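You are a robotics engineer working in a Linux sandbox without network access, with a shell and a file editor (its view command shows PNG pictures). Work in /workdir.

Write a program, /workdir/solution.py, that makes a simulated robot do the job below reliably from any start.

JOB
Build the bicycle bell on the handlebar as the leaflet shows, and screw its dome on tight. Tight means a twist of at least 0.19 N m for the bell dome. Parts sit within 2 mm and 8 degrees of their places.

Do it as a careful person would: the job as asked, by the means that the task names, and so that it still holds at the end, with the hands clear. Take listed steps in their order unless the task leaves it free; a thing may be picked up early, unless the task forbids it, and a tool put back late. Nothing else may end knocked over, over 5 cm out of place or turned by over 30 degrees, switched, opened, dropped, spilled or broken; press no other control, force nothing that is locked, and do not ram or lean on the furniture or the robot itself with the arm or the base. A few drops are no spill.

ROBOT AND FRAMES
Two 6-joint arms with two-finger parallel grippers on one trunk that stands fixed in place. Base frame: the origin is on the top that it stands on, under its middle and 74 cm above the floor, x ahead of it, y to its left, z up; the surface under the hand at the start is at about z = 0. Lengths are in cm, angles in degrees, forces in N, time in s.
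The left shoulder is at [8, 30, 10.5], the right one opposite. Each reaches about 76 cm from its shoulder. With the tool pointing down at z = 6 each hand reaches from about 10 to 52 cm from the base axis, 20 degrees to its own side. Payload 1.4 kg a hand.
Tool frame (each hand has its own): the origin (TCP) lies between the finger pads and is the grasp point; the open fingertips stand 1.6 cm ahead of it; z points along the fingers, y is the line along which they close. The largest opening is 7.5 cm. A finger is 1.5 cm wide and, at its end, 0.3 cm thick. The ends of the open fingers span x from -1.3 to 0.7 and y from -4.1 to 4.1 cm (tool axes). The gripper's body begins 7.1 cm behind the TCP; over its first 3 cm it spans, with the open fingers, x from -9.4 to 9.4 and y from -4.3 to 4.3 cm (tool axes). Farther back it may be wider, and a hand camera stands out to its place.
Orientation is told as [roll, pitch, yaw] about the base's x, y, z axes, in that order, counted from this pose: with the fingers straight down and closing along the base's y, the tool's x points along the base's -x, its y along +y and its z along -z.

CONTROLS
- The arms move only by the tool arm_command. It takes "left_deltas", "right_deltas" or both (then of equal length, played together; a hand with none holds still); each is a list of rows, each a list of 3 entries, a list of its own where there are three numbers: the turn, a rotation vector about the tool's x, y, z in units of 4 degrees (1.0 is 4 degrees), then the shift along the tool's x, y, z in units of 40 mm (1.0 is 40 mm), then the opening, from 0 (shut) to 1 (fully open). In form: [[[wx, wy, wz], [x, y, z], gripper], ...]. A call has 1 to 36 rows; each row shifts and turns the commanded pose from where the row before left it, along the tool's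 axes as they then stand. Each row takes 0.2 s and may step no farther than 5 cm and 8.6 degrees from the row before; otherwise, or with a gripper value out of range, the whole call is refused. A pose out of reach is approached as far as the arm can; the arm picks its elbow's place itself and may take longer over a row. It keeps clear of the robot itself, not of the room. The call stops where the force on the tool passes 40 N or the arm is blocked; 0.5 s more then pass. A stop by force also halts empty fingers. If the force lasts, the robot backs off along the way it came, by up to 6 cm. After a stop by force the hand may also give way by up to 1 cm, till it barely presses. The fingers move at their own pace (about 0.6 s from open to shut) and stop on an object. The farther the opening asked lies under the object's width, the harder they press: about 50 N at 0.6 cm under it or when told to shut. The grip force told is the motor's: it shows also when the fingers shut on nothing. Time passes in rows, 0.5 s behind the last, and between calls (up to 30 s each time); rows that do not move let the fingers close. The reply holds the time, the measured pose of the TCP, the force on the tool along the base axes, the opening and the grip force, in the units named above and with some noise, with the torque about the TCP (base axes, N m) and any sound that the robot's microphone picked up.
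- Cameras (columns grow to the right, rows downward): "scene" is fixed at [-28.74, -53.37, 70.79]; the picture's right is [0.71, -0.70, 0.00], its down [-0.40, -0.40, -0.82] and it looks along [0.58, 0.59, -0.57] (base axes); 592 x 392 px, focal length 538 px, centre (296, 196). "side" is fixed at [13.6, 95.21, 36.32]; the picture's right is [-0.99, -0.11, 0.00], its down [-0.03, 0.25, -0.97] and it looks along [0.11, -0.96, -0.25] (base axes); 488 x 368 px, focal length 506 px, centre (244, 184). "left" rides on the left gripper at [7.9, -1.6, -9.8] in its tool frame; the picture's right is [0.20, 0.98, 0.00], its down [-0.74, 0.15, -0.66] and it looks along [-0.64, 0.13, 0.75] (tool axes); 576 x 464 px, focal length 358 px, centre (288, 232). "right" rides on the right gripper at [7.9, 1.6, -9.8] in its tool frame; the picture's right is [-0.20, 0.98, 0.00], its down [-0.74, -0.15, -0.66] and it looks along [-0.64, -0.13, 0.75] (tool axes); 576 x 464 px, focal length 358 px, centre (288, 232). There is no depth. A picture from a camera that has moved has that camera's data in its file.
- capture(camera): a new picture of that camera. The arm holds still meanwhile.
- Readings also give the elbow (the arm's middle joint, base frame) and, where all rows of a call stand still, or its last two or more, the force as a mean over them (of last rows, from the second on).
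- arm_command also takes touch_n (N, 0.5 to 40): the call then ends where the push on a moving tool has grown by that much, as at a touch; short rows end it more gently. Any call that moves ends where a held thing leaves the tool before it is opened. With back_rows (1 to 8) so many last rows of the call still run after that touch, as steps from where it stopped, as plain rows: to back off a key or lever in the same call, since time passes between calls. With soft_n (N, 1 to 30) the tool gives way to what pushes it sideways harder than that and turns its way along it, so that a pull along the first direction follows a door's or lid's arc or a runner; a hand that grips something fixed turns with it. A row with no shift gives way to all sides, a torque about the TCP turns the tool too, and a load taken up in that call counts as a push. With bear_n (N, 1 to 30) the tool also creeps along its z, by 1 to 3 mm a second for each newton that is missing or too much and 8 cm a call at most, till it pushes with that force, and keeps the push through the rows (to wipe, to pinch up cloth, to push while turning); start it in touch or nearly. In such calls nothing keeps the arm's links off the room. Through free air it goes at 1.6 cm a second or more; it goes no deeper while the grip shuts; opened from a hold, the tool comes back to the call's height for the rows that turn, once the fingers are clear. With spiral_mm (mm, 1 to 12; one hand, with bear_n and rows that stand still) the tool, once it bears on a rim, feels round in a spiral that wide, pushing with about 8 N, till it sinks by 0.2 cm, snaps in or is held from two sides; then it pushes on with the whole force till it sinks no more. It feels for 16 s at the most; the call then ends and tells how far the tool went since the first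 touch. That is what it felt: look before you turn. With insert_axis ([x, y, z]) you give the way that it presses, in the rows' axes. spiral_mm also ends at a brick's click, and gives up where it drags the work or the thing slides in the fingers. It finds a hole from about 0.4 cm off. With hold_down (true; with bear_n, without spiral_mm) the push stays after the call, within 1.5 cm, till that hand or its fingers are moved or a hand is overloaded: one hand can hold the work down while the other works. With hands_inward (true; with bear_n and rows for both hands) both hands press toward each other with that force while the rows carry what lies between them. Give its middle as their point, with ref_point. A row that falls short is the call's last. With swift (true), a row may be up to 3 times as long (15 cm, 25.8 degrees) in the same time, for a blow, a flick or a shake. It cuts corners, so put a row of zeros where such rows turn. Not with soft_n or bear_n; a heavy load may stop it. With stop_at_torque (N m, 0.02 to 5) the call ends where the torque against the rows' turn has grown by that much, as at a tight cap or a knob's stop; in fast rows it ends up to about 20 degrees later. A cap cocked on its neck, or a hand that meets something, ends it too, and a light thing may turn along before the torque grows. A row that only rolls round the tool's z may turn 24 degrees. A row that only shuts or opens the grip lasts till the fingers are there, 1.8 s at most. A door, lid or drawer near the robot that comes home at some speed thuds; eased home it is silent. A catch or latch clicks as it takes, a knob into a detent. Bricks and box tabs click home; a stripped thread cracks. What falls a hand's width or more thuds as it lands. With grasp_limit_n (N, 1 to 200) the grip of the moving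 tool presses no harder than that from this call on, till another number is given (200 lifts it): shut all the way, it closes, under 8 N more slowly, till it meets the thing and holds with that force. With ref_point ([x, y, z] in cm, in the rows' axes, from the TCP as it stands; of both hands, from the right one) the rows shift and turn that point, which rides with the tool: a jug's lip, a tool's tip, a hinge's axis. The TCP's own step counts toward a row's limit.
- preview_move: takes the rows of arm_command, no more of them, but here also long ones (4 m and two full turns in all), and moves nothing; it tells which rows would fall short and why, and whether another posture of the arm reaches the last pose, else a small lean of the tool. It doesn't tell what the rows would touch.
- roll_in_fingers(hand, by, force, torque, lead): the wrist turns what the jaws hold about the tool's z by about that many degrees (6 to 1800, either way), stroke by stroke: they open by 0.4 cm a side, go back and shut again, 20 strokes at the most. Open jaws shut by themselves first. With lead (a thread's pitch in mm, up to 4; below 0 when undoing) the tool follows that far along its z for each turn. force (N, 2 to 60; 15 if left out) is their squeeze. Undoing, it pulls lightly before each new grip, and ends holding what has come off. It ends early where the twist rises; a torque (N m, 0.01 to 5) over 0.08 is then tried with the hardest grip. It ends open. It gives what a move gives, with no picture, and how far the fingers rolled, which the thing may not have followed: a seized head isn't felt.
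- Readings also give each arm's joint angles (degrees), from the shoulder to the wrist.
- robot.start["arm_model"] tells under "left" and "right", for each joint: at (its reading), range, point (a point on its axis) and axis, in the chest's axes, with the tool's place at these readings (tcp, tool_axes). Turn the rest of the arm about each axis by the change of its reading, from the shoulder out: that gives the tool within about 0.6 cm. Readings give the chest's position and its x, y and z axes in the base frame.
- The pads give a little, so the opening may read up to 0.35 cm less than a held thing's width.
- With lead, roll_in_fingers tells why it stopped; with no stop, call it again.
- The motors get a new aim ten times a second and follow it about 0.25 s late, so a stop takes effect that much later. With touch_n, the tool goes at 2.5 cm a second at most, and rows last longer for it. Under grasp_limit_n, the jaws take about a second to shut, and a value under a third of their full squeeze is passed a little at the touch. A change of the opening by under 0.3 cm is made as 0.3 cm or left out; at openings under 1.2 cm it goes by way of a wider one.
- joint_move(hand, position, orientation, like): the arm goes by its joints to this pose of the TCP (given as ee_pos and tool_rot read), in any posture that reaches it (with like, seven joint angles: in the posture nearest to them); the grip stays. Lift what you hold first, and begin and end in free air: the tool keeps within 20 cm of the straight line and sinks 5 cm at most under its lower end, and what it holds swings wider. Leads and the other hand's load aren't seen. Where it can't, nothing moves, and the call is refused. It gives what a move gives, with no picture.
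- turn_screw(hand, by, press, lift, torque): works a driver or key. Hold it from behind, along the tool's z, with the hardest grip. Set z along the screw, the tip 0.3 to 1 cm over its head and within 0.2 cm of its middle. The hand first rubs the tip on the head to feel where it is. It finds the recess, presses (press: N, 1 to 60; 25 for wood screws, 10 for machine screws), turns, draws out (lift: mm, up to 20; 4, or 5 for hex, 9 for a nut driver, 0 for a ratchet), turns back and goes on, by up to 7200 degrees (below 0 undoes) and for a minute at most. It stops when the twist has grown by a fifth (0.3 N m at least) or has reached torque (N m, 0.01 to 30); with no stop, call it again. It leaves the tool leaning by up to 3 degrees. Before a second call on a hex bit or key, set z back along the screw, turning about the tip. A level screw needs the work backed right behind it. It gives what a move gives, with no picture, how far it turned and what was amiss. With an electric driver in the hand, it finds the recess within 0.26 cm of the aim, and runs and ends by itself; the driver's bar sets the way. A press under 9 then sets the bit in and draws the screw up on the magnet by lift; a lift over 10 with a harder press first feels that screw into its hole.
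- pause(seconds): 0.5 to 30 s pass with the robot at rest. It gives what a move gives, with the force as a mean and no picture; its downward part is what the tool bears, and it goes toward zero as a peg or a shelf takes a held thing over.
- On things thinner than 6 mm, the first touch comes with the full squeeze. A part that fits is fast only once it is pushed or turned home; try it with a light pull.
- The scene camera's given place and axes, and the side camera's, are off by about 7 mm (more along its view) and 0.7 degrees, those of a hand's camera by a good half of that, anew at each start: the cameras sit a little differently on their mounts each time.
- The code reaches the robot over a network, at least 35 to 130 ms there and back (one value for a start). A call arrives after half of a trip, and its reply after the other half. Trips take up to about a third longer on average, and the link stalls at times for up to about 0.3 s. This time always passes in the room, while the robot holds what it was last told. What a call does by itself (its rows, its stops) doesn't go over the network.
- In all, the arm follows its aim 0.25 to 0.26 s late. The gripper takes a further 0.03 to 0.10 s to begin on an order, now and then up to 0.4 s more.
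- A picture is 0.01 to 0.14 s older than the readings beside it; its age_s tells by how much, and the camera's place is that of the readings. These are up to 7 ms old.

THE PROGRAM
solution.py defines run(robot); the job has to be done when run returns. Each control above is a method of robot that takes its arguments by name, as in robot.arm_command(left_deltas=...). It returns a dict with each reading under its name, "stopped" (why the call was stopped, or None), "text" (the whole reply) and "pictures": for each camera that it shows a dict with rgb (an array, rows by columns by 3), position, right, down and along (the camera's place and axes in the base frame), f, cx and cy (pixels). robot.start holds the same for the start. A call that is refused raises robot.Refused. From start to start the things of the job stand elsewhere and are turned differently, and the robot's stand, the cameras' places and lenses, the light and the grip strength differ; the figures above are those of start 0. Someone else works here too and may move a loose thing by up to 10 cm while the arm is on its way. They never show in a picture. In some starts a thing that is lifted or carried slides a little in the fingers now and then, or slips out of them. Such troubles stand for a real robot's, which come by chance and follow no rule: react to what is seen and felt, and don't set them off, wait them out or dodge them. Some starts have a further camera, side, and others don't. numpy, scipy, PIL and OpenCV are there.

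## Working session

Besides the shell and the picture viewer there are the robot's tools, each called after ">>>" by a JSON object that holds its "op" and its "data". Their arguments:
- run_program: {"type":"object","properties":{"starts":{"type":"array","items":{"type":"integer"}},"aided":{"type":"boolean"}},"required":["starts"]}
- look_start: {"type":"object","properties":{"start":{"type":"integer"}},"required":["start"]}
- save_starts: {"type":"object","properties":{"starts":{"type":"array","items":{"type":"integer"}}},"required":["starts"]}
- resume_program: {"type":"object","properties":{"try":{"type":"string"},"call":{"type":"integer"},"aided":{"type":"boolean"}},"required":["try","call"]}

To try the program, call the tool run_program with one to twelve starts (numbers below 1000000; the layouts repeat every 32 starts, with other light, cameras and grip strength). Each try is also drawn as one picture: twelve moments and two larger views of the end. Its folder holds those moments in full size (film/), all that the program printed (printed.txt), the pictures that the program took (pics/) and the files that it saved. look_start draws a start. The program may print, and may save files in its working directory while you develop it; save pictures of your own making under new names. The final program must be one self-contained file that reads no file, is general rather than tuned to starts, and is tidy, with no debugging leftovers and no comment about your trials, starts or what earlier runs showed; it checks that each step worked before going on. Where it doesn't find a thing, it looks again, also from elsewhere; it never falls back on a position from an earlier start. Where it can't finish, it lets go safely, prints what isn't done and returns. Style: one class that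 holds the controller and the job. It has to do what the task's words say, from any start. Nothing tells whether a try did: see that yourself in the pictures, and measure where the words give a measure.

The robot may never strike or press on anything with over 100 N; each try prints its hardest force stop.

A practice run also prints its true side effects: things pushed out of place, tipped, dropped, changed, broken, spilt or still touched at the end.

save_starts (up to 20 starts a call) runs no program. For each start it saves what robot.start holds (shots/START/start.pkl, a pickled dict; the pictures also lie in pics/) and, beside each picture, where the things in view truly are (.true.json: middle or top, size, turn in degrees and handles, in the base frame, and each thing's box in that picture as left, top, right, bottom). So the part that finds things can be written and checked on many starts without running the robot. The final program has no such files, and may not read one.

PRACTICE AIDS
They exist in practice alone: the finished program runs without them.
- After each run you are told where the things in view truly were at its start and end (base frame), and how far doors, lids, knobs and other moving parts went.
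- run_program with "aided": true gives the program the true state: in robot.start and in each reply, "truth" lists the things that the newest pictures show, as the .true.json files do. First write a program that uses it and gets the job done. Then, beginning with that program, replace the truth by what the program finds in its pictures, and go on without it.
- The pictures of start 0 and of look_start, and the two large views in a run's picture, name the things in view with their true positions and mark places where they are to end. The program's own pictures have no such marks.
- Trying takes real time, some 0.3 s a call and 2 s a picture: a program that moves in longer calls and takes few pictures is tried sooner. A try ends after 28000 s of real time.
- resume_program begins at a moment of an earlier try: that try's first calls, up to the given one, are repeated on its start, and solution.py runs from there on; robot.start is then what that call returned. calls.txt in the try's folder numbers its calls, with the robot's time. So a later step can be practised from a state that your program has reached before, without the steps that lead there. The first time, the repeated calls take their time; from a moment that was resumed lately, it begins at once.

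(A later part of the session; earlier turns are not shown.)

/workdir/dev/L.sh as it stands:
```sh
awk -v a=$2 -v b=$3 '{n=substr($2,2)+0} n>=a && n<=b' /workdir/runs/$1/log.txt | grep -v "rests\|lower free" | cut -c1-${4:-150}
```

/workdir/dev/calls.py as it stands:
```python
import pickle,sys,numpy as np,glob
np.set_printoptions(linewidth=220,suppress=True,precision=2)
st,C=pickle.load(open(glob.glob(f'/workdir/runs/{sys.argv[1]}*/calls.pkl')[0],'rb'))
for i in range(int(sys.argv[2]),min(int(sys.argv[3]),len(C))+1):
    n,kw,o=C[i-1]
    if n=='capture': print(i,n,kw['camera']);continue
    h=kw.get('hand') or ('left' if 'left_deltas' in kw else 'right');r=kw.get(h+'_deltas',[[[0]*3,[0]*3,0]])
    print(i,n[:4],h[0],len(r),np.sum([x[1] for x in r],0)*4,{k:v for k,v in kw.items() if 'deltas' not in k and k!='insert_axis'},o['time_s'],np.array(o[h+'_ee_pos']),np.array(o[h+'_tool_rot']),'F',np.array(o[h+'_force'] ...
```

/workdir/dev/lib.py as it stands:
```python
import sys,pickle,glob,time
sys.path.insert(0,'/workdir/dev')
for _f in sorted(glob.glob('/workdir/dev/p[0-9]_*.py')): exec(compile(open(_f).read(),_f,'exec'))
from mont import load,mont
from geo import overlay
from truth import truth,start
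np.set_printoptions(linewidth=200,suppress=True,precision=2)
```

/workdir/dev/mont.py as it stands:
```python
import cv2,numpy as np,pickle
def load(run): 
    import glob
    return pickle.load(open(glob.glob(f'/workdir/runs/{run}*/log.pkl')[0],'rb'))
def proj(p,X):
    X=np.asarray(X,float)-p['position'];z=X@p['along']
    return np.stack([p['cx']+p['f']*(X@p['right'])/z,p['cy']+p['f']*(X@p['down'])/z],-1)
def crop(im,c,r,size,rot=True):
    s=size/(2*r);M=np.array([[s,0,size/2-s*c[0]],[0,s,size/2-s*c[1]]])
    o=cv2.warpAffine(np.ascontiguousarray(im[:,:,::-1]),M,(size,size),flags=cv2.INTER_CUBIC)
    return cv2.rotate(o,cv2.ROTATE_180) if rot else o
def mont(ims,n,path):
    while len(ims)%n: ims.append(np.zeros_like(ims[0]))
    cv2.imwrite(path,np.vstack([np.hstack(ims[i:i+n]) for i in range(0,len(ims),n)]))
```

```bash
cd /workdir/dev; cat crops.py | head -30; python crops.py 036_start110:284,287,291,294,302,303,327,333,341 && echo ok; python calls.py 036_start110 280 302
```

```text
# python crops.py RUN:call[,call..] ... : enlarged crops round the fingertips
import sys,pickle,numpy as np,cv2
from mont import mont
ims=[]
for a in sys.argv[1:]:
    run,ns=a.split(':');st,C=pickle.load(open(f'/workdir/runs/{run}/calls.pkl','rb'))
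    off=int(open(f'/workdir/runs/{run}/calls.txt').read().strip().split('\n')[-1].split()[0])-len(C)
    for n in map(int,ns.split(',')):
        _,kw,o=C[n-1-off];h=kw['camera'];rgb=o['pictures'][h]['rgb'];cx=288;cy=200
        im=((rgb/255.)**.7*255).astype(np.uint8)[cy-110:cy+90,cx-100:cx+100][::-1,::-1,::-1]
        im=cv2.resize(im,(450,450),interpolation=cv2.INTER_CUBIC);cv2.putText(im,f'{run[-2:]} #{n}',(3,14),0,.5,(0,255,255));ims.append(im)
ims+=[0*ims[0]]*(-len(ims)%4)
cv2.imwrite('/tmp/a.png',np.vstack([np.hstack(ims[i:i+4]) for i in range(0,len(ims),4)]))
ok
280 arm_ r 1 [-0.03 -0.03  0.22] {} 401.4 [30.45 -5.62 10.25] [ 0.7 -1.8  0.3] F [1.  0.7 2. ] T [0.01 0.04 0.  ] 4.12 56.5 
281 arm_ r 1 [-0.02 -0.03  0.22] {} 402.2 [30.49 -5.69 10.2 ] [ 0.7 -1.6  0.2] F [ 1.2 -0.5  1.9] T [-0.04  0.02 -0.02] 4.12 56.4 
282 arm_ r 1 [-0.    0.01  0.22] {} 403.0 [30.45 -5.66 10.16] [ 0.8 -1.8  0.2] F [ 1.  -0.5  4.1] T [-0.04  0.01 -0.01] 4.12 55.9 
283 arm_ r 1 [-0.01  0.01 -0.34] {} 403.7 [30.48 -5.72 10.21] [ 0.8 -1.8  0.2] F [0.4 1.6 1.5] T [ 0.    0.01 -0.03] 4.12 56.0 
284 capture right
285 arm_ r 1 [0 0 0] {} 405.9 [30.44 -5.67 10.19] [ 0.8 -1.8  0.3] F [-0.4  0.1  0. ] T [0.01 0.   0.01] 4.71 0.1 
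286 arm_ r 6 [-0.01  0.05 -3.5 ] {} 407.6 [30.51 -5.62 13.57] [ 1.  -2.   0.3] F [-1.  -0.6 -0.7] T [0.02 0.02 0.  ] 4.71 0.0 
287 capture right
288 arm_ r 6 [ 0.7  -0.08 -0.64] {} 413.2 [29.78 -5.63 14.06] [ 0.5 -9.   0.6] F [ 0.1  0.6 -0.1] T [-0.02  0.   -0.03] 5.02 0.0 
289 arm_ r 1 [-0.01 -0.09 -0.1 ] {} 414.0 [29.64 -5.71 14.09] [ 0.6 -9.8  0.6] F [ 0.3  0.1 -0.2] T [-0.01  0.03  0.03] 5.02 0.0 
290 arm_ r 1 [-0.14 -0.01 -0.05] {} 414.7 [29.76 -5.78 14.17] [  1.  -10.2   0.8] F [-0.9 -1.4 -1.1] T [0.03 0.01 0.02] 5.02 0.0 
291 capture right
292 arm_ r 4 [-0.08  0.08  2.05] {} 416.7 [30.24 -5.62 12.64] [  0.8 -10.7   0.9] F [-0.6  0.8  0.6] T [-0.03  0.01 -0.02] 5.02 0.0 
293 arm_ r 1 [ 0.12 -0.05  0.46] {} 417.5 [30.22 -5.59 12.08] [  0.6 -10.4   0.7] F [1.2 0.6 0.9] T [-0.05  0.04 -0.02] 5.02 0.0 
294 capture right
295 arm_ r 1 [ 0.04 -0.13  0.84] {} 418.7 [30.31 -5.77 11.32] [  0.3 -10.6   0.5] F [1.4 1.4 1.1] T [ 0.    0.09 -0.01] 5.02 0.2 
296 arm_ r 1 [0.02 0.03 0.22] {} 419.4 [30.37 -5.67 11.16] [  0.2 -10.5   0.5] F [-0.3  0.2 -0.9] T [ 0.04 -0.03  0.  ] 5.02 0.2 
297 arm_ r 1 [ 0.05 -0.02  0.21] {} 420.2 [30.27 -5.75 10.71] [  0.2 -10.3   0.4] F [1.  1.1 0.4] T [-0.03  0.01  0.01] 5.02 0.1 
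298 arm_ r 1 [-0.03  0.02  0.08] {} 421.0 [30.36 -5.77 10.63] [  0.2 -10.4   0.4] F [-0.2  0.2  0. ] T [ 0.   -0.01  0.  ] 5.02 0.1 
299 arm_ r 1 [0 0 0] {} 421.9 [30.4  -5.45 10.83] [  1.1 -11.3   0.6] F [0.2 0.6 1. ] T [-0.05 -0.03  0.02] 3.44 1.1 
300 arm_ r 1 [0 0 0] {} 422.7 [30.45 -5.54 10.85] [  1.1 -11.1   0.4] F [-0.5 -0.1 -0.3] T [0.   0.01 0.01] 4.03 0.1 
301 arm_ r 6 [-0.13  0.05 -3.49] {} 424.5 [29.81 -5.71 13.6 ] [  0.2 -10.4   0.3] F [-0.2 -0.3  0.3] T [ 0.02 -0.01  0.03] 4.03 0.0 
302 capture right
```

View /tmp/a.png

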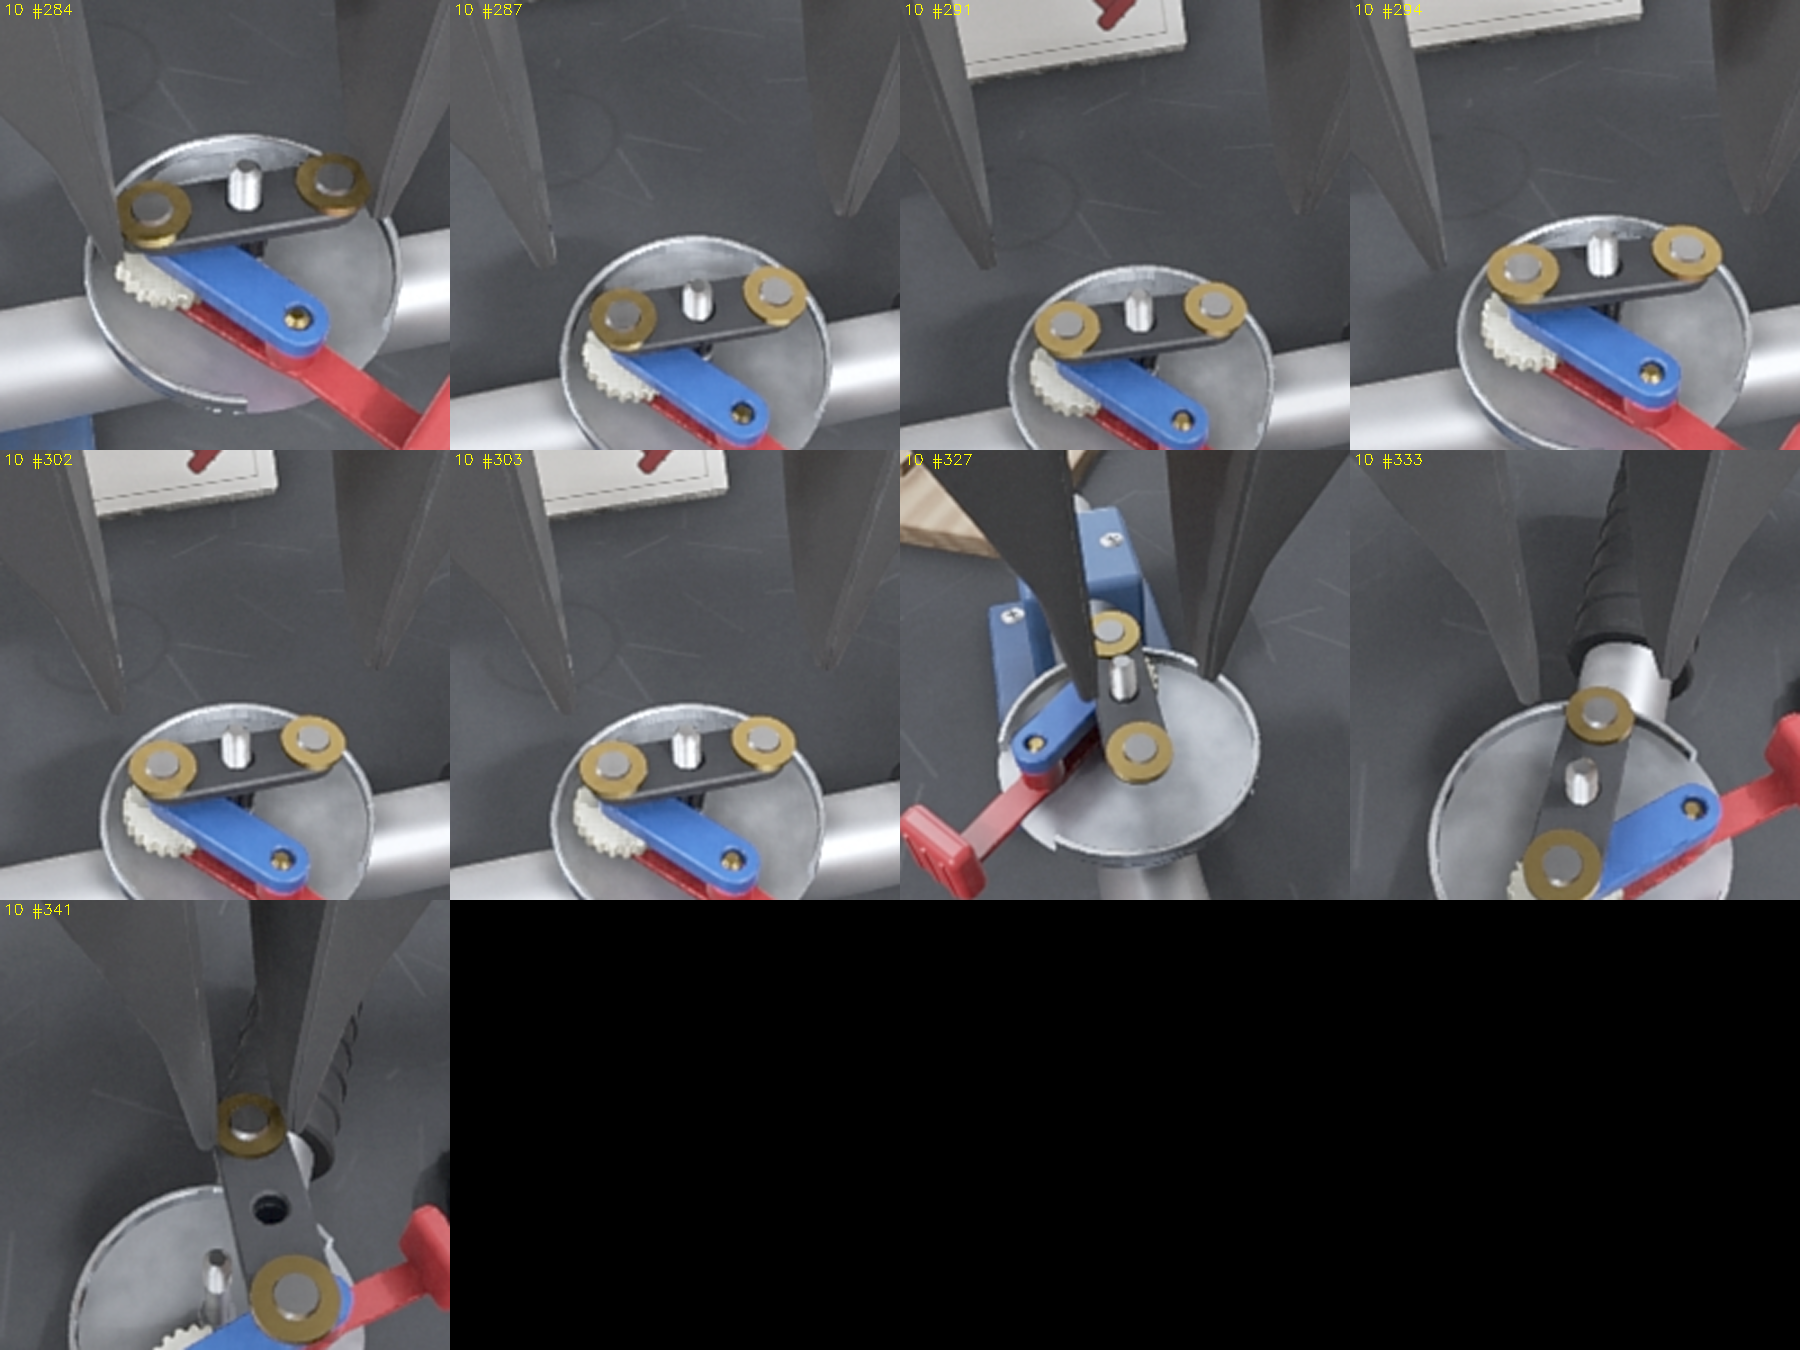

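```bash
cd /workdir/dev; cat full.py | head; python full.py 036_start110:376,378,382,385,388,432 && echo ok; python calls.py 036_start110 378 395
```

```text
# python full.py RUN:call,call ... : whole hand pictures, upright, 3 per row
import sys,pickle,numpy as np,cv2
ims=[]
for a in sys.argv[1:]:
    run,ns=a.split(':');st,C=pickle.load(open(f'/workdir/runs/{run}/calls.pkl','rb'))
    off=int(open(f'/workdir/runs/{run}/calls.txt').read().strip().split('\n')[-1].split()[0])-len(C)
    for n in map(int,ns.split(',')):
        _,kw,o=C[n-1-off];h=kw['camera'];rgb=o['pictures'][h]['rgb']
        im=np.ascontiguousarray(((rgb/255.)**.7*255).astype(np.uint8)[::-1,::-1,::-1]);im=cv2.resize(im,(576,464))
        cv2.putText(im,f'{run[-3:]} #{n} {h}',(3,14),0,.5,(0,255,255));ims.append(im)
ok
378 capture left
379 arm_ r 22 [ 0.29 35.94 13.24] {} 639.5 [21.69 -6.76 17.62] [ 91.5 -52.8   2.2] F [ 0.6  0.1 -0.3] T [-0.02  0.01 -0.01] 5.27 0.0 
380 arm_ r 5 [-0.03 -0.09  2.43] {} 641.1 [21.37 -4.6  17.72] [ 90.9 -52.8   3.8] F [-0.7 -0.6  0.2] T [0.   0.   0.01] 5.27 0.0 
381 arm_ r 1 [-0.09 -0.28  0.24] {} 641.9 [21.6  -4.4  17.55] [ 90.8 -52.8   4. ] F [-1.2 -0.2  0.6] T [-0.03  0.03 -0.02] 5.27 0.0 
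382 capture right
383 arm_ r 3 [-0.1   0.    1.77] {} 643.5 [21.56 -2.5  17.83] [ 91.5 -53.7   2.7] F [ 1.9 -0.6  0. ] T [ 0.01 -0.02 -0.01] 5.27 0.1 
384 arm_ r 1 [ 0.17 -0.07 -0.13] {} 644.3 [21.62 -2.57 17.65] [ 90.9 -53.3   3.2] F [-0.4 -0.5  0.6] T [ 0.01  0.02 -0.02] 5.27 0.1 
385 capture right
386 arm_ r 3 [0.05 0.07 1.76] {} 646.1 [21.22 -0.93 17.6 ] [ 90.8 -53.    4. ] F [-0.1  0.4 -0.6] T [ 0.02 -0.01  0.  ] 5.27 0.1 
387 arm_ r 1 [-0.18 -0.12  0.09] {} 646.9 [21.48 -0.8  17.57] [ 91.1 -53.1   3.2] F [ 1.2 -0.2 -0.5] T [ 0.02 -0.02  0.05] 5.27 0.0 
388 capture right
389 arm_ r 1 [0 0 0] {} 648.4 [21.44 -0.73 17.66] [ 91.2 -53.1   3.4] F [-0.9 -0.3  0.2] T [0.   0.01 0.02] 4.12 56.5 
390 arm_ l 1 [0 0 0] {} 649.7 [21.28  2.21 18.81] [  43.1  -76.5 -139.2] F [-0.2  0.1  0.2] T [0.   0.   0.02] 1.27 0.1 
391 arm_ l 9 [-0.04  0.04 -6.02] {} 652.1 [21.74  7.98 19.94] [  44.5  -76.2 -140.9] F [ 0.2  0.1 -0.3] T [-0.01  0.03 -0.04] 1.27 0.0 
392 arm_ l 24 [ 16.25  23.15 -13.61] {} 657.6 [23.43 34.29 14.  ] [-1.2 -2.3 11.1] F [-0.7  0.2 -0.6] T [-0.01  0.   -0.01] 1.27 0.0 
393 arm_ r 30 [-0.07 -8.23 15.45] {} 659.4 [22.92  1.9  17.24] [ 81.9 -32.4   5.3] F [ 0.4 -1.2 -1.1] T [ 0.07 -0.04  0.07] 3.13 0.1 stopped in row 6 (right hand): the held thing left the tool; the commanded pose is now the measured one
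394 arm_ r 1 [0 0 0] {} 660.2 [22.91  1.86 17.24] [ 81.9 -32.4   5.4] F [ 0.  -0.9 -0.6] T [0.01 0.03 0.03] 3.72 0.1 
395 arm_ r 23 [11.53 -0.38  8.26] {} 666.2 [15.07  4.2  10.05] [ 1.  -0.8 75.1] F [-1.6 -0.7  0.2] T [ 0.01  0.02 -0.04] 7.5 0.0 
```

View /tmp/a.png

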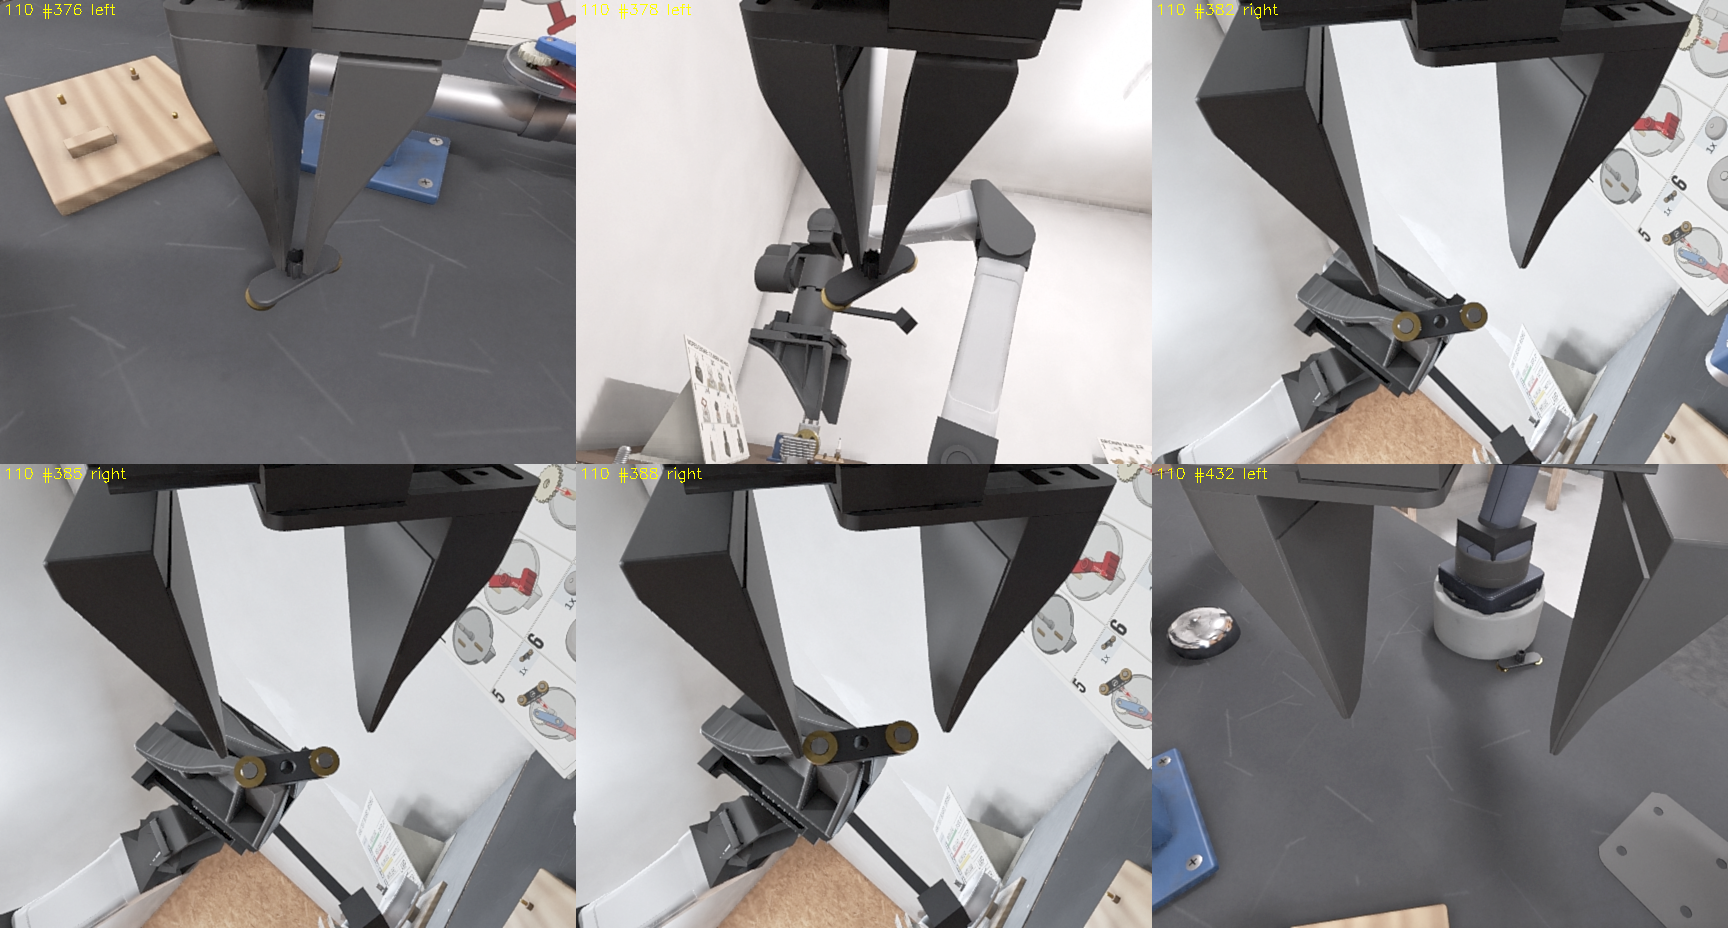

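```bash
cd /workdir/dev; grep -n -E "TROUBLE|==|STOP|TEST" ../runs/036_start134/log.txt | cut -c1-160; grep capture ../runs/036_start134/calls.txt | tail -70 | awk '{printf "%s ", $1}'; echo; tail -3 ../runs/036_start134/calls.txt
```

```text
18:  63.9 #28 == advance lever
53: 152.6 #93 == check lever
56: 152.6 #94 == advance gear
70: 197.9 #125 == advance gear
101: 263.5 #182 == check gear
104: 263.5 #183 == check lever
107: 263.5 #184 == advance bridge
134: 315.1 #227 == check bridge
137: 315.1 #228 == check lever
140: 315.1 #229 == advance striker
157: 357.0 #251 TEST DROP striker [0.35 2.24 3.96]
158: 357.0 #251 TROUBLE test drop
24 26 28 30 50 60 62 67 70 75 79 91 94 97 106 116 128 140 149 153 158 163 168 180 183 184 186 195 211 214 217 225 228 229 231 242 253 255 257 259 261 263 265 267 269 271 273 275 277 279 281 283 285 287 290 292 294 296 298 300 302 305 307 309 311 313 316 319 322 324 
325 659.8 s arm_command
326 661.6 s arm_command
327 666.2 s arm_command
```

```bash
cd /workdir/dev; python full.py 036_start134:253,255,257,259,261,263,265,267,269,271,273,275 && echo ok; sh L.sh 036_start134 251 275 120
```

```text
ok
 357.0 #251 TEST DROP striker [0.35 2.24 3.96]
 357.0 #251 TROUBLE test drop
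 357.8 #253 anchor bell 0.44 0.64 [ 0.19  1.01 -0.39  0.21  0.3   0.05]
 357.8 #253 inspect striker 0.03 0.96 [-1.53  0.81 16.34  0.    0.01  0.81]
 357.8 #253 astray striker 0.07 0.7 [-1.08 35.   26.64 -2.32  0.52  0.09]
 376.9 #255 anchor bell 0.33 0.48 [-0.48  0.29 -0.05  0.33  0.18 -0.02]
 376.9 #255 inspect striker 0.03 0.86 [  2.2   -2.16 -16.46  -0.01  -0.    -0.17]
 376.9 #255 astray striker 0.22 0.69 [ 105.94 -138.89    8.08    1.04    3.88    0.57]
 400.6 #257 anchor bell 0.47 0.78 [-0.17  1.16 -0.08  0.01  0.01  0.11]
 400.6 #257 inspect striker 0.1 1.0 [ -1.65  -3.6  -39.54  -0.01  -0.     1.87]
 400.6 #257 astray striker 0.25 0.45 [  89.83 -150.78   -4.56   -0.86    1.35    2.11]
 421.7 #259 anchor bell 0.54 0.78 [-0.01  0.53 -0.44  0.02  0.    0.11]
 421.7 #259 inspect striker 0.06 1.0 [-3.93 -2.76  6.17 -0.01  0.    1.94]
 421.7 #259 astray striker 0.17 0.53 [-146.04 -100.54    5.25   -1.17    1.78    1.46]
```

View /tmp/a.png

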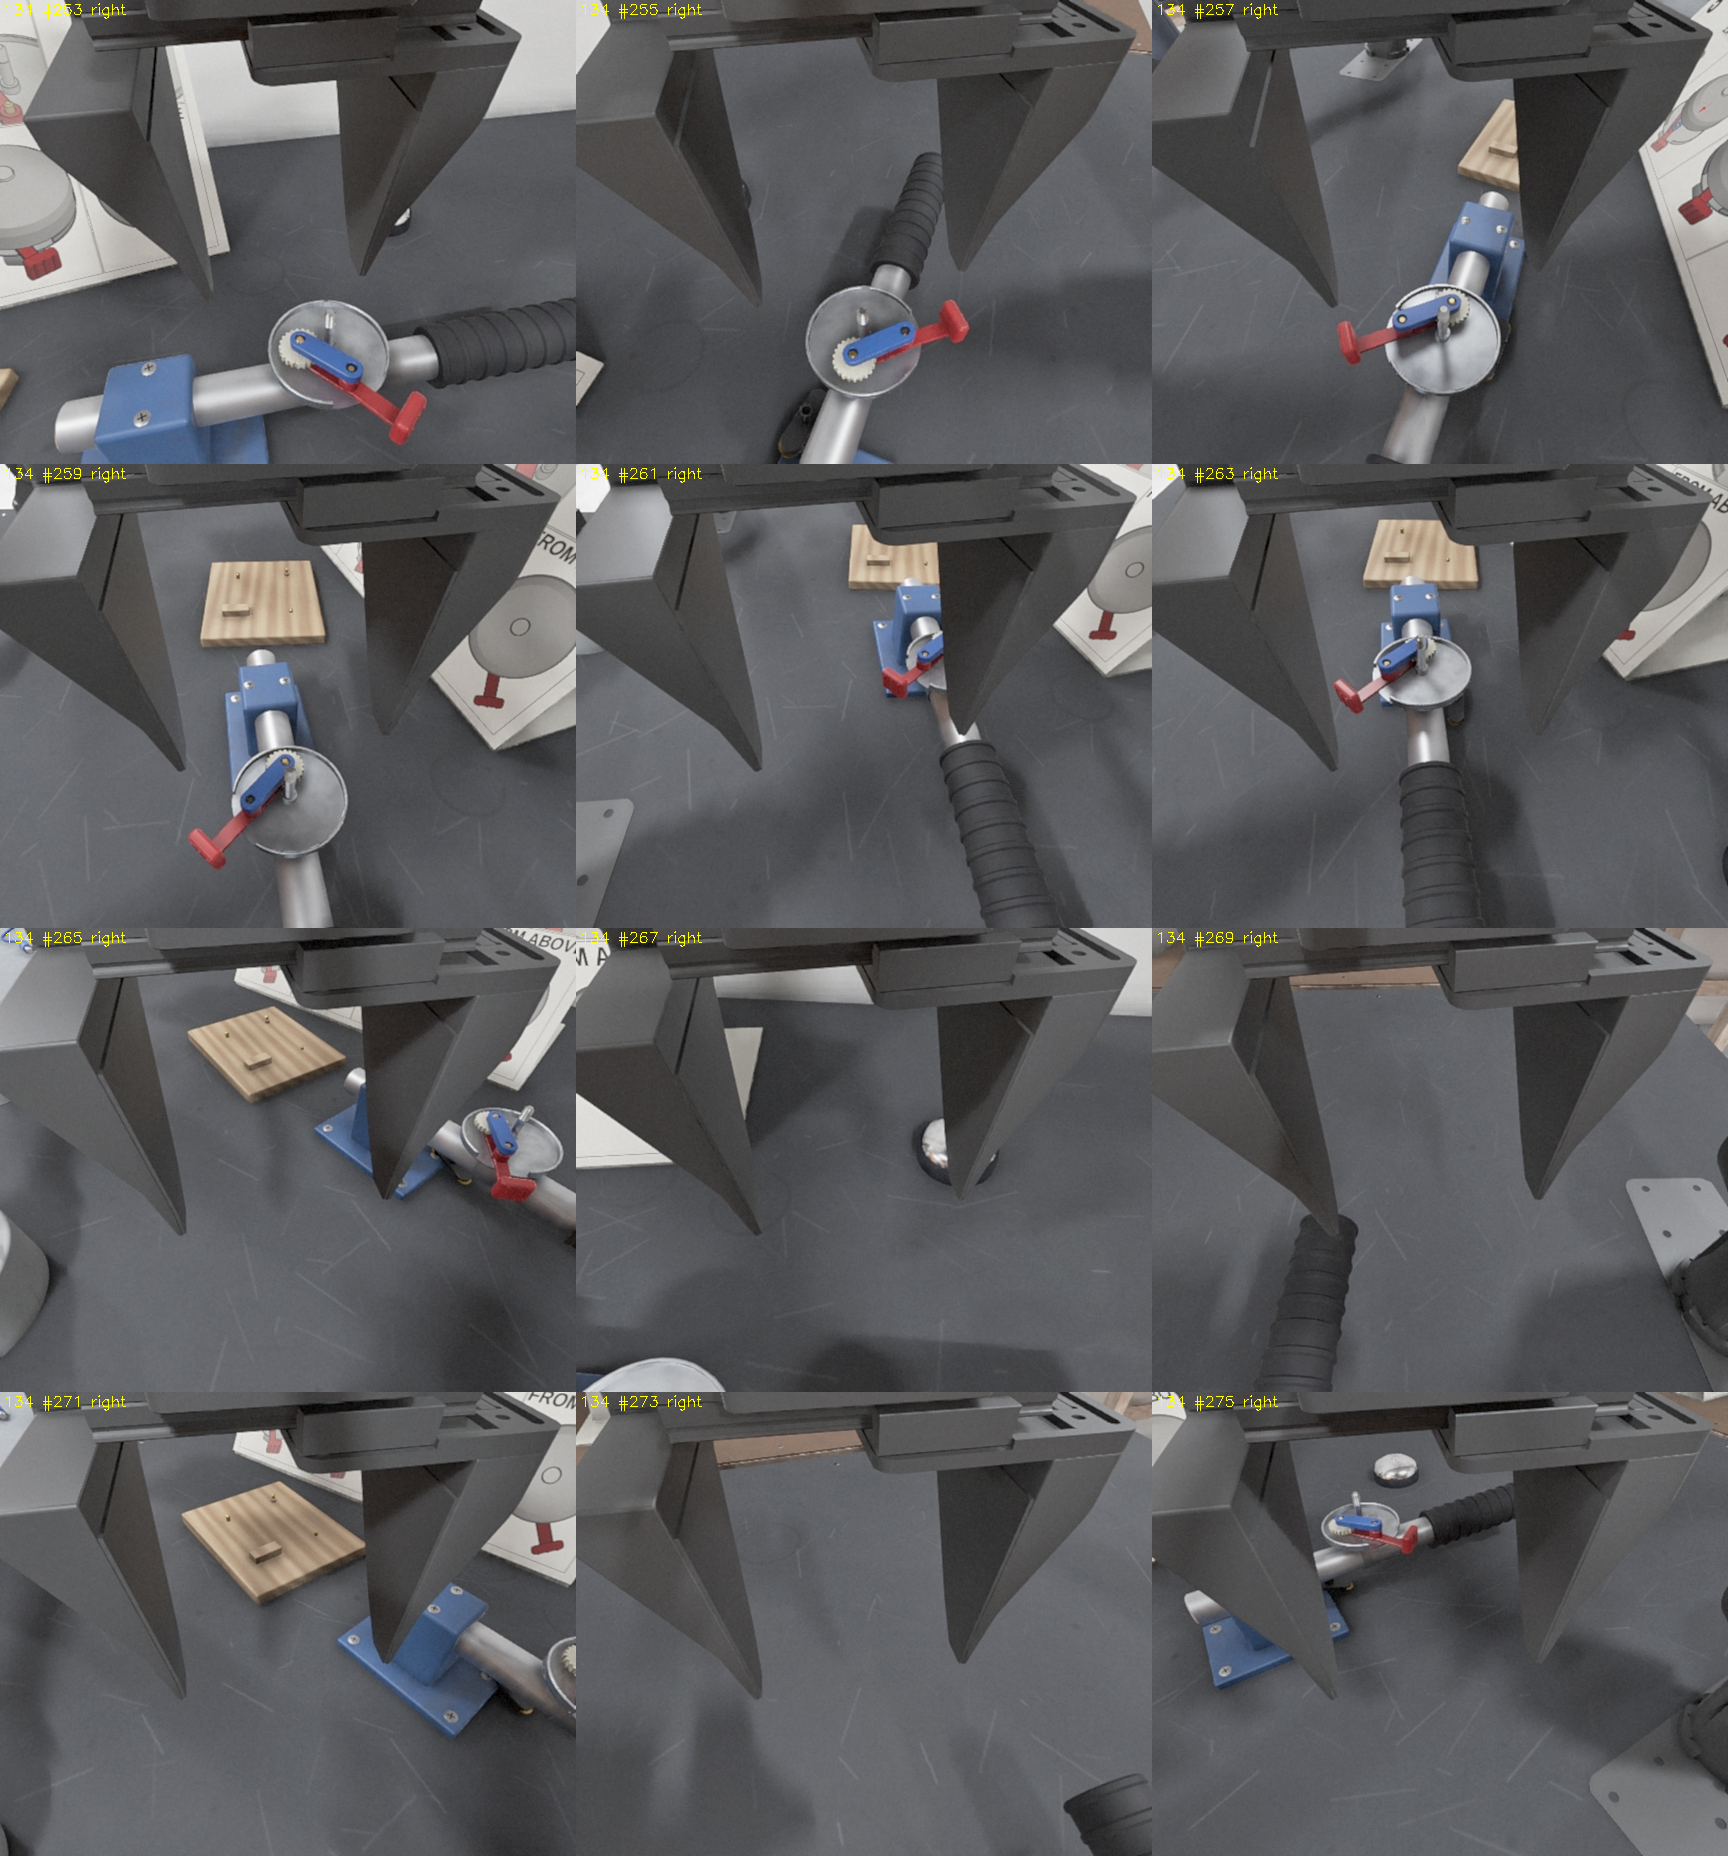

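```bash
cd /workdir/dev; cat h1.py; cat ed.py; ls ../runs/036_start134 | grep state | tr '\n' ' '; grep "rests striker" ../runs/036_start134/log.txt | awk '{n=substr($2,2)+0} n>=251' | cut -c1-100 | head -70
```

```text
# free-depth scatter of holds in logged runs
from lib import *
import os
def replay(run):
    st,C=pickle.load(open(f'/workdir/runs/{run}/calls.pkl','rb'))
    return st,C
def builder(run,n):
    b=object.__new__(BellBuilder);vars(b).update(pickle.load(open(f'/workdir/runs/{run}/state{n}.pkl','rb')));return b
def states(run): return sorted(int(f.split('state')[-1][:-4]) for f in glob.glob(f'/workdir/runs/{run}/state*.pkl'))
def pic_at(b,C,n):
    _,kw,o=C[n-1];h=kw['camera'];k=n-1
    while C[k][0] in('capture','preview_move'): k-=1
    b.reading=C[k][2];b.robot=NS(capture=lambda camera:o,show=lambda *a:None,say=lambda *a:None);p=b.look(h);p.rgb=o['pictures'][h]['rgb'];return p
_b=builder
def builder(run,n):
    b=_b(run,n)
    for k,v in dict(tried=[],last_known=np.eye(4)).items(): vars(b).setdefault(k,v)
    b.say=lambda *a:print('   ',*[np.round(x,2) if isinstance(x,(float,np.floating,np.ndarray)) else x for x in a])
    return b
"""edit helpers: meth(name,text) replaces/adds a method in p5, sub(file,old,new)"""
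import re,glob
def path(k): return glob.glob(f'/workdir/dev/p{k}_*.py')[0]
def sub(k,old,new,count=1):
    s=open(path(k)).read();assert old in s,('missing',old);open(path(k),'w').write(s.replace(old,new) if count==0 else s.replace(old,new,count))
def span(s,name,ind):
    m=re.search(rf'^{ind}def {name}\(',s,re.M)
    if not m: return None
    n=re.search(rf'\n\n+(?={ind}(def |# -- )|\S)',s[m.start():])
    return m.start(),m.start()+(n.start() if n else len(s)-m.start())
def meth(text,after=None,k=5):
    text=text.strip('\n');ind=text[:len(text)-len(text.lstrip())];name=re.search(r'def (\w+)',text).group(1)
    s=open(path(k)).read();sp=span(s,name,ind)
    if sp: s=s[:sp[0]]+text+s[sp[1]:]
    else: e=span(s,after,ind)[1];s=s[:e]+('\n\n' if ind else '\n\n\n')+text+s[e:]
    open(path(k),'w').write(s)
def drop(name,k=5,ind='    '):
    s=open(path(k)).read();a,b=span(s,name,ind);open(path(k),'w').write(s[:a].rstrip('\n')+s[b:])
state125.pkl state168.pkl state182.pkl state183.pkl state184.pkl state217.pkl state227.pkl state228.pkl state229.pkl state252.pkl state28.pkl state79.pkl state93.pkl state94.pkl  376.9 #255    rests striker [0.06 0.04 0.08 0.27] 0.0
 400.6 #257    rests striker [0.12 0.2  0.06 0.1 ] 0.0
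 400.6 #257    rests striker [0.12 0.2  0.06 0.1  0.17 0.16 0.24 0.18] 0.0
 400.6 #257    rests striker [0.12 0.2  0.06 0.1  0.17 0.16 0.24 0.18 0.09 0.08 0.1  0.15] 0.0
 421.7 #259    rests striker [0.06 0.07 0.14 0.08] 0.0
 421.7 #259    rests striker [0.06 0.07 0.14 0.08 0.04 0.06 0.06 0.12] 0.0
 445.0 #263    rests striker [0.11 0.14 0.12 0.22] 0.0
 445.0 #263    rests striker [0.11 0.14 0.12 0.22 0.17 0.11 0.04 0.22] 0.0
 445.0 #263    rests striker [0.11 0.14 0.12 0.22 0.17 0.11 0.04 0.22 0.06 0.04 0.03 0.08] 0.0
 450.8 #265    rests striker [0.16 0.22 0.15 0.19] 0.0
 450.8 #265    rests striker [0.16 0.22 0.15 0.19 0.23 0.34 0.24 0.19] 0.0
 450.8 #265    rests striker [0.16 0.22 0.15 0.19 0.23 0.34 0.24 0.19 0.18 0.17 0.19 0.38] 0.0
 450.8 #265    rests striker [0.16 0.22 0.15 0.19 0.23 0.34 0.24 0.19 0.18 0.17 0.19 0.38 0.14 0.11 
 450.8 #265    rests striker [0.16 0.22 0.15 0.19 0.23 0.34 0.24 0.19 0.18 0.17 0.19 0.38 0.14 0.11 
 469.9 #271    rests striker [0.14 0.22 0.23 0.15] 0.0
 469.9 #271    rests striker [0.14 0.22 0.23 0.15 0.08 0.15 0.1  0.11] 0.0
 469.9 #271    rests striker [0.14 0.22 0.23 0.15 0.08 0.15 0.1  0.11 0.14 0.24 0.13 0.1 ] 0.0
 469.9 #271    rests striker [0.14 0.22 0.23 0.15 0.08 0.15 0.1  0.11 0.14 0.24 0.13 0.1  0.15 0.08 
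 469.9 #271    rests striker [0.14 0.22 0.23 0.15 0.08 0.15 0.1  0.11 0.14 0.24 0.13 0.1  0.15 0.08 
 469.9 #271    rests striker [0.14 0.22 0.23 0.15 0.08 0.15 0.1  0.11 0.14 0.24 0.13 0.1  0.15 0.08 
 488.2 #275    rests striker [0.13 0.22 0.13 0.31] 0.0
 492.5 #277    rests striker [0.08 0.04 0.06 0.12] 0.0
 492.5 #277    rests striker [0.08 0.04 0.06 0.12 0.03 0.03 0.07 0.07] 0.0
 492.5 #277    rests striker [0.08 0.04 0.06 0.12 0.03 0.03 0.07 0.07 0.05 0.08 0.01 0.06] 0.0
 501.3 #279    rests striker [0.2  0.18 0.24 0.21] 0.0
 501.3 #279    rests striker [0.2  0.18 0.24 0.21 0.22 0.18 0.25 0.22] 0.0
 509.1 #281    rests striker [0.07 0.14 0.19 0.13] 0.0
 509.1 #281    rests striker [0.07 0.14 0.19 0.13 0.06 0.11 0.09 0.09] 0.0
 509.1 #281    rests striker [0.07 0.14 0.19 0.13 0.06 0.11 0.09 0.09 0.08 0.1  0.09 0.09] 0.0
 509.1 #281    rests striker [0.07 0.14 0.19 0.13 0.06 0.11 0.09 0.09 0.08 0.1  0.09 0.09 0.07 0.11 
 532.5 #287    rests striker [0.14 0.12 0.11 0.1 ] 0.0
 532.5 #287    rests striker [0.14 0.12 0.11 0.1  0.03 0.06 0.02 0.03] 0.0
 532.5 #287    rests striker [0.14 0.12 0.11 0.1  0.03 0.06 0.02 0.03 0.08 0.06 0.05 0.14] 0.0
 532.5 #287    rests striker [0.14 0.12 0.11 0.1  0.03 0.06 0.02 0.03 0.08 0.06 0.05 0.14 0.04 0.06 
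 532.5 #287    rests striker [0.14 0.12 0.11 0.1  0.03 0.06 0.02 0.03 0.08 0.06 0.05 0.14 0.04 0.06 
 557.9 #294    rests striker [0.12 0.14 0.22 0.15] 0.0
 557.9 #294    rests striker [0.12 0.14 0.22 0.15 0.12 0.3  0.15 0.1 ] 0.0
 557.9 #294    rests striker [0.12 0.14 0.22 0.15 0.12 0.3  0.15 0.1  0.07 0.09 0.08 0.15] 0.0
 557.9 #294    rests striker [0.12 0.14 0.22 0.15 0.12 0.3  0.15 0.1  0.07 0.09 0.08 0.15 0.07 0.08 
 557.9 #294    rests striker [0.12 0.14 0.22 0.15 0.12 0.3  0.15 0.1  0.07 0.09 0.08 0.15 0.07 0.08 
 570.5 #298    rests striker [0.1  0.09 0.1  0.11] 0.0
 570.5 #298    rests striker [0.1  0.09 0.1  0.11 0.1  0.12 0.13 0.16] 0.0
 570.5 #298    rests striker [0.1  0.09 0.1  0.11 0.1  0.12 0.13 0.16 0.04 0.04 0.1  0.12] 0.0
 580.8 #300    rests striker [0.06 0.06 0.11 0.1 ] 0.0
 580.8 #300    rests striker [0.06 0.06 0.11 0.1  0.04 0.04 0.05 0.06] 0.0
 580.8 #300    rests striker [0.06 0.06 0.11 0.1  0.04 0.04 0.05 0.06 0.1  0.09 0.11 0.14] 0.0
 580.8 #300    rests striker [0.06 0.06 0.11 0.1  0.04 0.04 0.05 0.06 0.1  0.09 0.11 0.14 0.05 0.06 
 590.5 #302    rests striker [0.12 0.2  0.15 0.24] 0.0
 620.1 #313    rests striker [0.13 0.13 0.07 0.13] 0.0
 620.1 #313    rests striker [0.13 0.13 0.07 0.13 0.14 0.12 0.15 0.19] 0.0
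 620.1 #313    rests striker [0.13 0.13 0.07 0.13 0.14 0.12 0.15 0.19 0.09 0.12 0.1  0.14] 0.0
```

```bash
cd /workdir/dev; for r in 129 140 118 123; do echo "--- $r"; grep -E "TROUBLE|==|STOP|TEST|shove|spotted|astray" ../runs/036_start$r/log.txt | awk '{n=substr($2,2)+0} n>=29' | grep -v "== check" | cut -c1-130; done
```

```text
--- 129
 125.8 #78 TROUBLE a finger has come down on something by the lever
 131.4 #82 spotted lever 0.75 1.0 [  0.88  -0.18 -44.02  11.15  21.73   0.14]
 131.4 #82 == advance lever
 193.2 #141 == advance gear
 228.6 #165 TEST DROP gear [3.19 4.5  5.14]
 228.6 #165 TROUBLE test drop
 232.7 #168 spotted gear 0.55 1.0 [ 13.68  55.21 143.48  30.23   4.53   0.65]
 236.9 #171 == advance gear
 331.4 #242 == advance bridge
 366.1 #267 TEST DROP bridge [1.39 3.76 4.09]
 366.1 #267 TROUBLE test drop
 367.1 #269 astray bridge 0.27 1.0 [79.38 13.47  2.53  0.43  3.54  0.44]
 374.8 #271 astray bridge 0.18 0.44 [  35.02 -103.99 -106.75   -0.22    0.39    0.47]
 385.8 #273 spotted bridge 0.85 0.62 [-4.14  0.11 10.33 28.9  -0.16 -0.07]
 385.8 #275 == advance bridge
 401.9 #277 TROUBLE the bridge is no longer where it was
 411.8 #281 spotted bridge 0.82 1.0 [-0.42  0.4  10.15 28.54 -0.51  0.32]
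 423.2 #286 == advance bridge
 440.1 #289 TROUBLE the bridge is no longer where it was
 451.8 #295 spotted bridge 0.82 1.0 [-3.45 -1.02 10.92 28.67 -0.04  0.35]
 451.8 #297 == advance bridge
 470.5 #300 TROUBLE the bridge is no longer where it was
 481.0 #304 spotted bridge 0.85 1.0 [ 0.09  0.67  9.64 28.66  0.09 -0.02]
 507.8 #326 == advance bridge
 520.8 #328 TROUBLE the bridge is no longer where it was
 530.1 #332 spotted bridge 0.9 1.0 [ 0.74  0.1   8.9  28.7   0.   -0.  ]
 536.4 #336 == advance bridge
 548.0 #338 TROUBLE the bridge is no longer where it was
 558.7 #342 spotted bridge 0.94 0.89 [ 0.69  0.16  9.45 28.74  0.04 -0.11]
 558.7 #344 == advance bridge
 579.0 #347 TROUBLE the bridge is no longer where it was
 594.2 #355 spotted bridge 0.79 1.0 [-1.24  0.36 10.6  28.93 -0.11 -0.02]
 594.2 #357 == advance bridge
 612.7 #360 TROUBLE the bridge is no longer where it was
 619.7 #364 spotted bridge 0.94 0.67 [ 1.15  0.63 10.42 28.9   0.   -0.05]
 629.5 #369 == advance bridge
 683.8 #403 == advance bridge
 739.8 #440 == advance bridge
 797.8 #487 == advance striker
 865.6 #547 == advance dome
--- 140
 139.2 #45 spotted gear 0.64 1.0 [ 2.06  0.1  -0.8  21.97 19.23  1.27]
 139.2 #45 == advance lever
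 213.2 #109 == advance gear
 270.8 #155 == advance bridge
 313.6 #178 TEST DROP bridge [ 0.7  -1.74  4.71]
 313.6 #178 TROUBLE test drop
 314.7 #180 astray bridge 0.81 0.96 [-10.78   4.28  44.76   0.07  -2.14   0.2 ]
 314.7 #180 == take_off bridge
 372.2 #206 == advance bridge
 428.9 #249 == advance striker
 470.1 #274 TEST DROP striker [ 0.47 -0.25  3.75]
 470.1 #274 TROUBLE test drop
 471.1 #276 spotted striker 0.53 1.0 [58.25 67.69 80.82 44.68 -0.4   0.52]
 471.1 #278 == advance striker
 500.2 #281 spotted striker 0.6 1.0 [ 70.16 -60.54 -64.04  47.52  -0.77   0.5 ]
 500.2 #281 shove striker 3.95 left [0. 2. 0.] [ -9.42 -16.32 -59.49  46.3   -3.95   2.  ]
 554.0 #293 TROUBLE there is no way to take hold of the striker
 560.9 #297 spotted striker 0.56 1.0 [ 66.13 -65.83 -70.07  46.07   0.33   0.54]
 573.3 #302 == advance striker
 573.3 #302 shove striker 3.96 left [1.85 0.77 0.  ] [-14.13 -14.13 -89.19  42.85  -0.13   2.  ]
 625.8 #313 TROUBLE there is no way to take hold of the striker
 632.9 #317 spotted striker 0.51 1.0 [ 62.88 -68.05 -75.14  46.83   0.56   0.52]
 643.9 #322 == advance striker
 643.9 #322 shove striker 3.94 left [0.77 1.85 0.  ] [-14.13 -14.13 -89.19  44.62  -2.09   1.99]
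 694.6 #331 TROUBLE there is no way to take hold of the striker
 704.2 #335 spotted striker 0.52 0.8 [ 65.93 -64.26 -75.18  47.76   2.83   0.46]
 714.2 #340 == advance striker
 714.2 #340 shove striker 3.99 left [-0.77  1.85  0.  ] [  23.5     6.3  -148.4    47.55   -0.25    1.97]
 765.8 #348 TROUBLE there is no way to take hold of the striker
 775.2 #352 spotted striker 0.49 1.0 [69.36 45.12 59.14 44.88  5.5   0.25]
 784.6 #357 == advance striker
 806.4 #359 TROUBLE the striker is no longer where it was
 818.6 #363 spotted striker 0.5 1.0 [ 53.55 -80.18 -90.45  47.54   4.61   0.51]
 823.6 #367 == advance striker
 886.8 #401 == advance striker
 947.0 #450 == advance dome
1002.1 #492 TROUBLE a finger has come down on something by the dome
1010.1 #496 spotted dome 0.49 1.0 [  2.     1.33  -0.36  20.01 -22.25  -0.11]
1013.5 #501 == advance dome
--- 118
  81.0 #30 spotted lever 0.7 1.0 [  1.59  -1.22 123.96  17.5   16.62   0.25]
 152.5 #87 == advance gear
 185.8 #108 TROUBLE the gear has slipped out of the fingers
 196.0 #113 spotted gear 0.78 1.0 [ 37.72 -22.24 -58.    45.01  29.41   0.38]
 204.5 #117 == advance gear
 269.3 #179 == advance bridge
 348.4 #247 == advance striker
 430.5 #319 == advance dome
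 473.0 #343 TEST DROP dome [-3.71  1.38  5.52]
 473.0 #343 TROUBLE test drop
 474.0 #345 spotted dome 0.56 0.87 [-177.08    3.02    0.64   22.12   -6.22    2.75]
 497.8 #365 == advance dome
 531.3 #384 TROUBLE the dome has slipped out of the fingers
 541.6 #388 spotted dome 0.38 1.0 [-176.67    1.44   -2.45   22.32   -6.15    2.51]
 541.6 #391 == advance dome
 640.8 #440 == advance dome
 691.6 #470 TROUBLE the dome has turned too far in the fingers
 715.9 #486 == advance dome
--- 123
 114.4 #48 TEST DROP lever [-4.14 -2.93  3.64]
 114.4 #48 TROUBLE test drop
 122.8 #51 spotted lever 0.65 0.94 [ -41.87 -162.98   -7.37   25.77  -16.2     0.89]
 122.8 #51 == advance lever
 229.7 #101 == advance lever
 282.7 #147 == advance gear
 333.5 #188 == advance bridge
 385.5 #233 == advance striker
 396.4 #235 TROUBLE the striker is no longer where it was
 413.4 #241 spotted striker 0.61 1.0 [-102.58  147.76    2.97   20.18  -12.28    1.41]
 413.4 #243 == advance striker
 512.3 #288 == advance striker
 558.1 #310 TEST DROP striker [2.5  3.39 3.89]
 558.1 #310 TROUBLE test drop
 559.1 #312 spotted striker 0.5 1.0 [-84.1  155.11  -2.72  36.1   -6.46   1.62]
 559.1 #314 == advance striker
 667.9 #363 == advance striker
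 679.0 #366 TROUBLE the striker is no longer where it was
 697.6 #372 spotted striker 0.74 1.0 [  3.36   1.84 104.67   7.67  -1.06   0.42]
 705.6 #376 == advance striker
 767.9 #409 == advance striker
 831.0 #465 == advance dome
```

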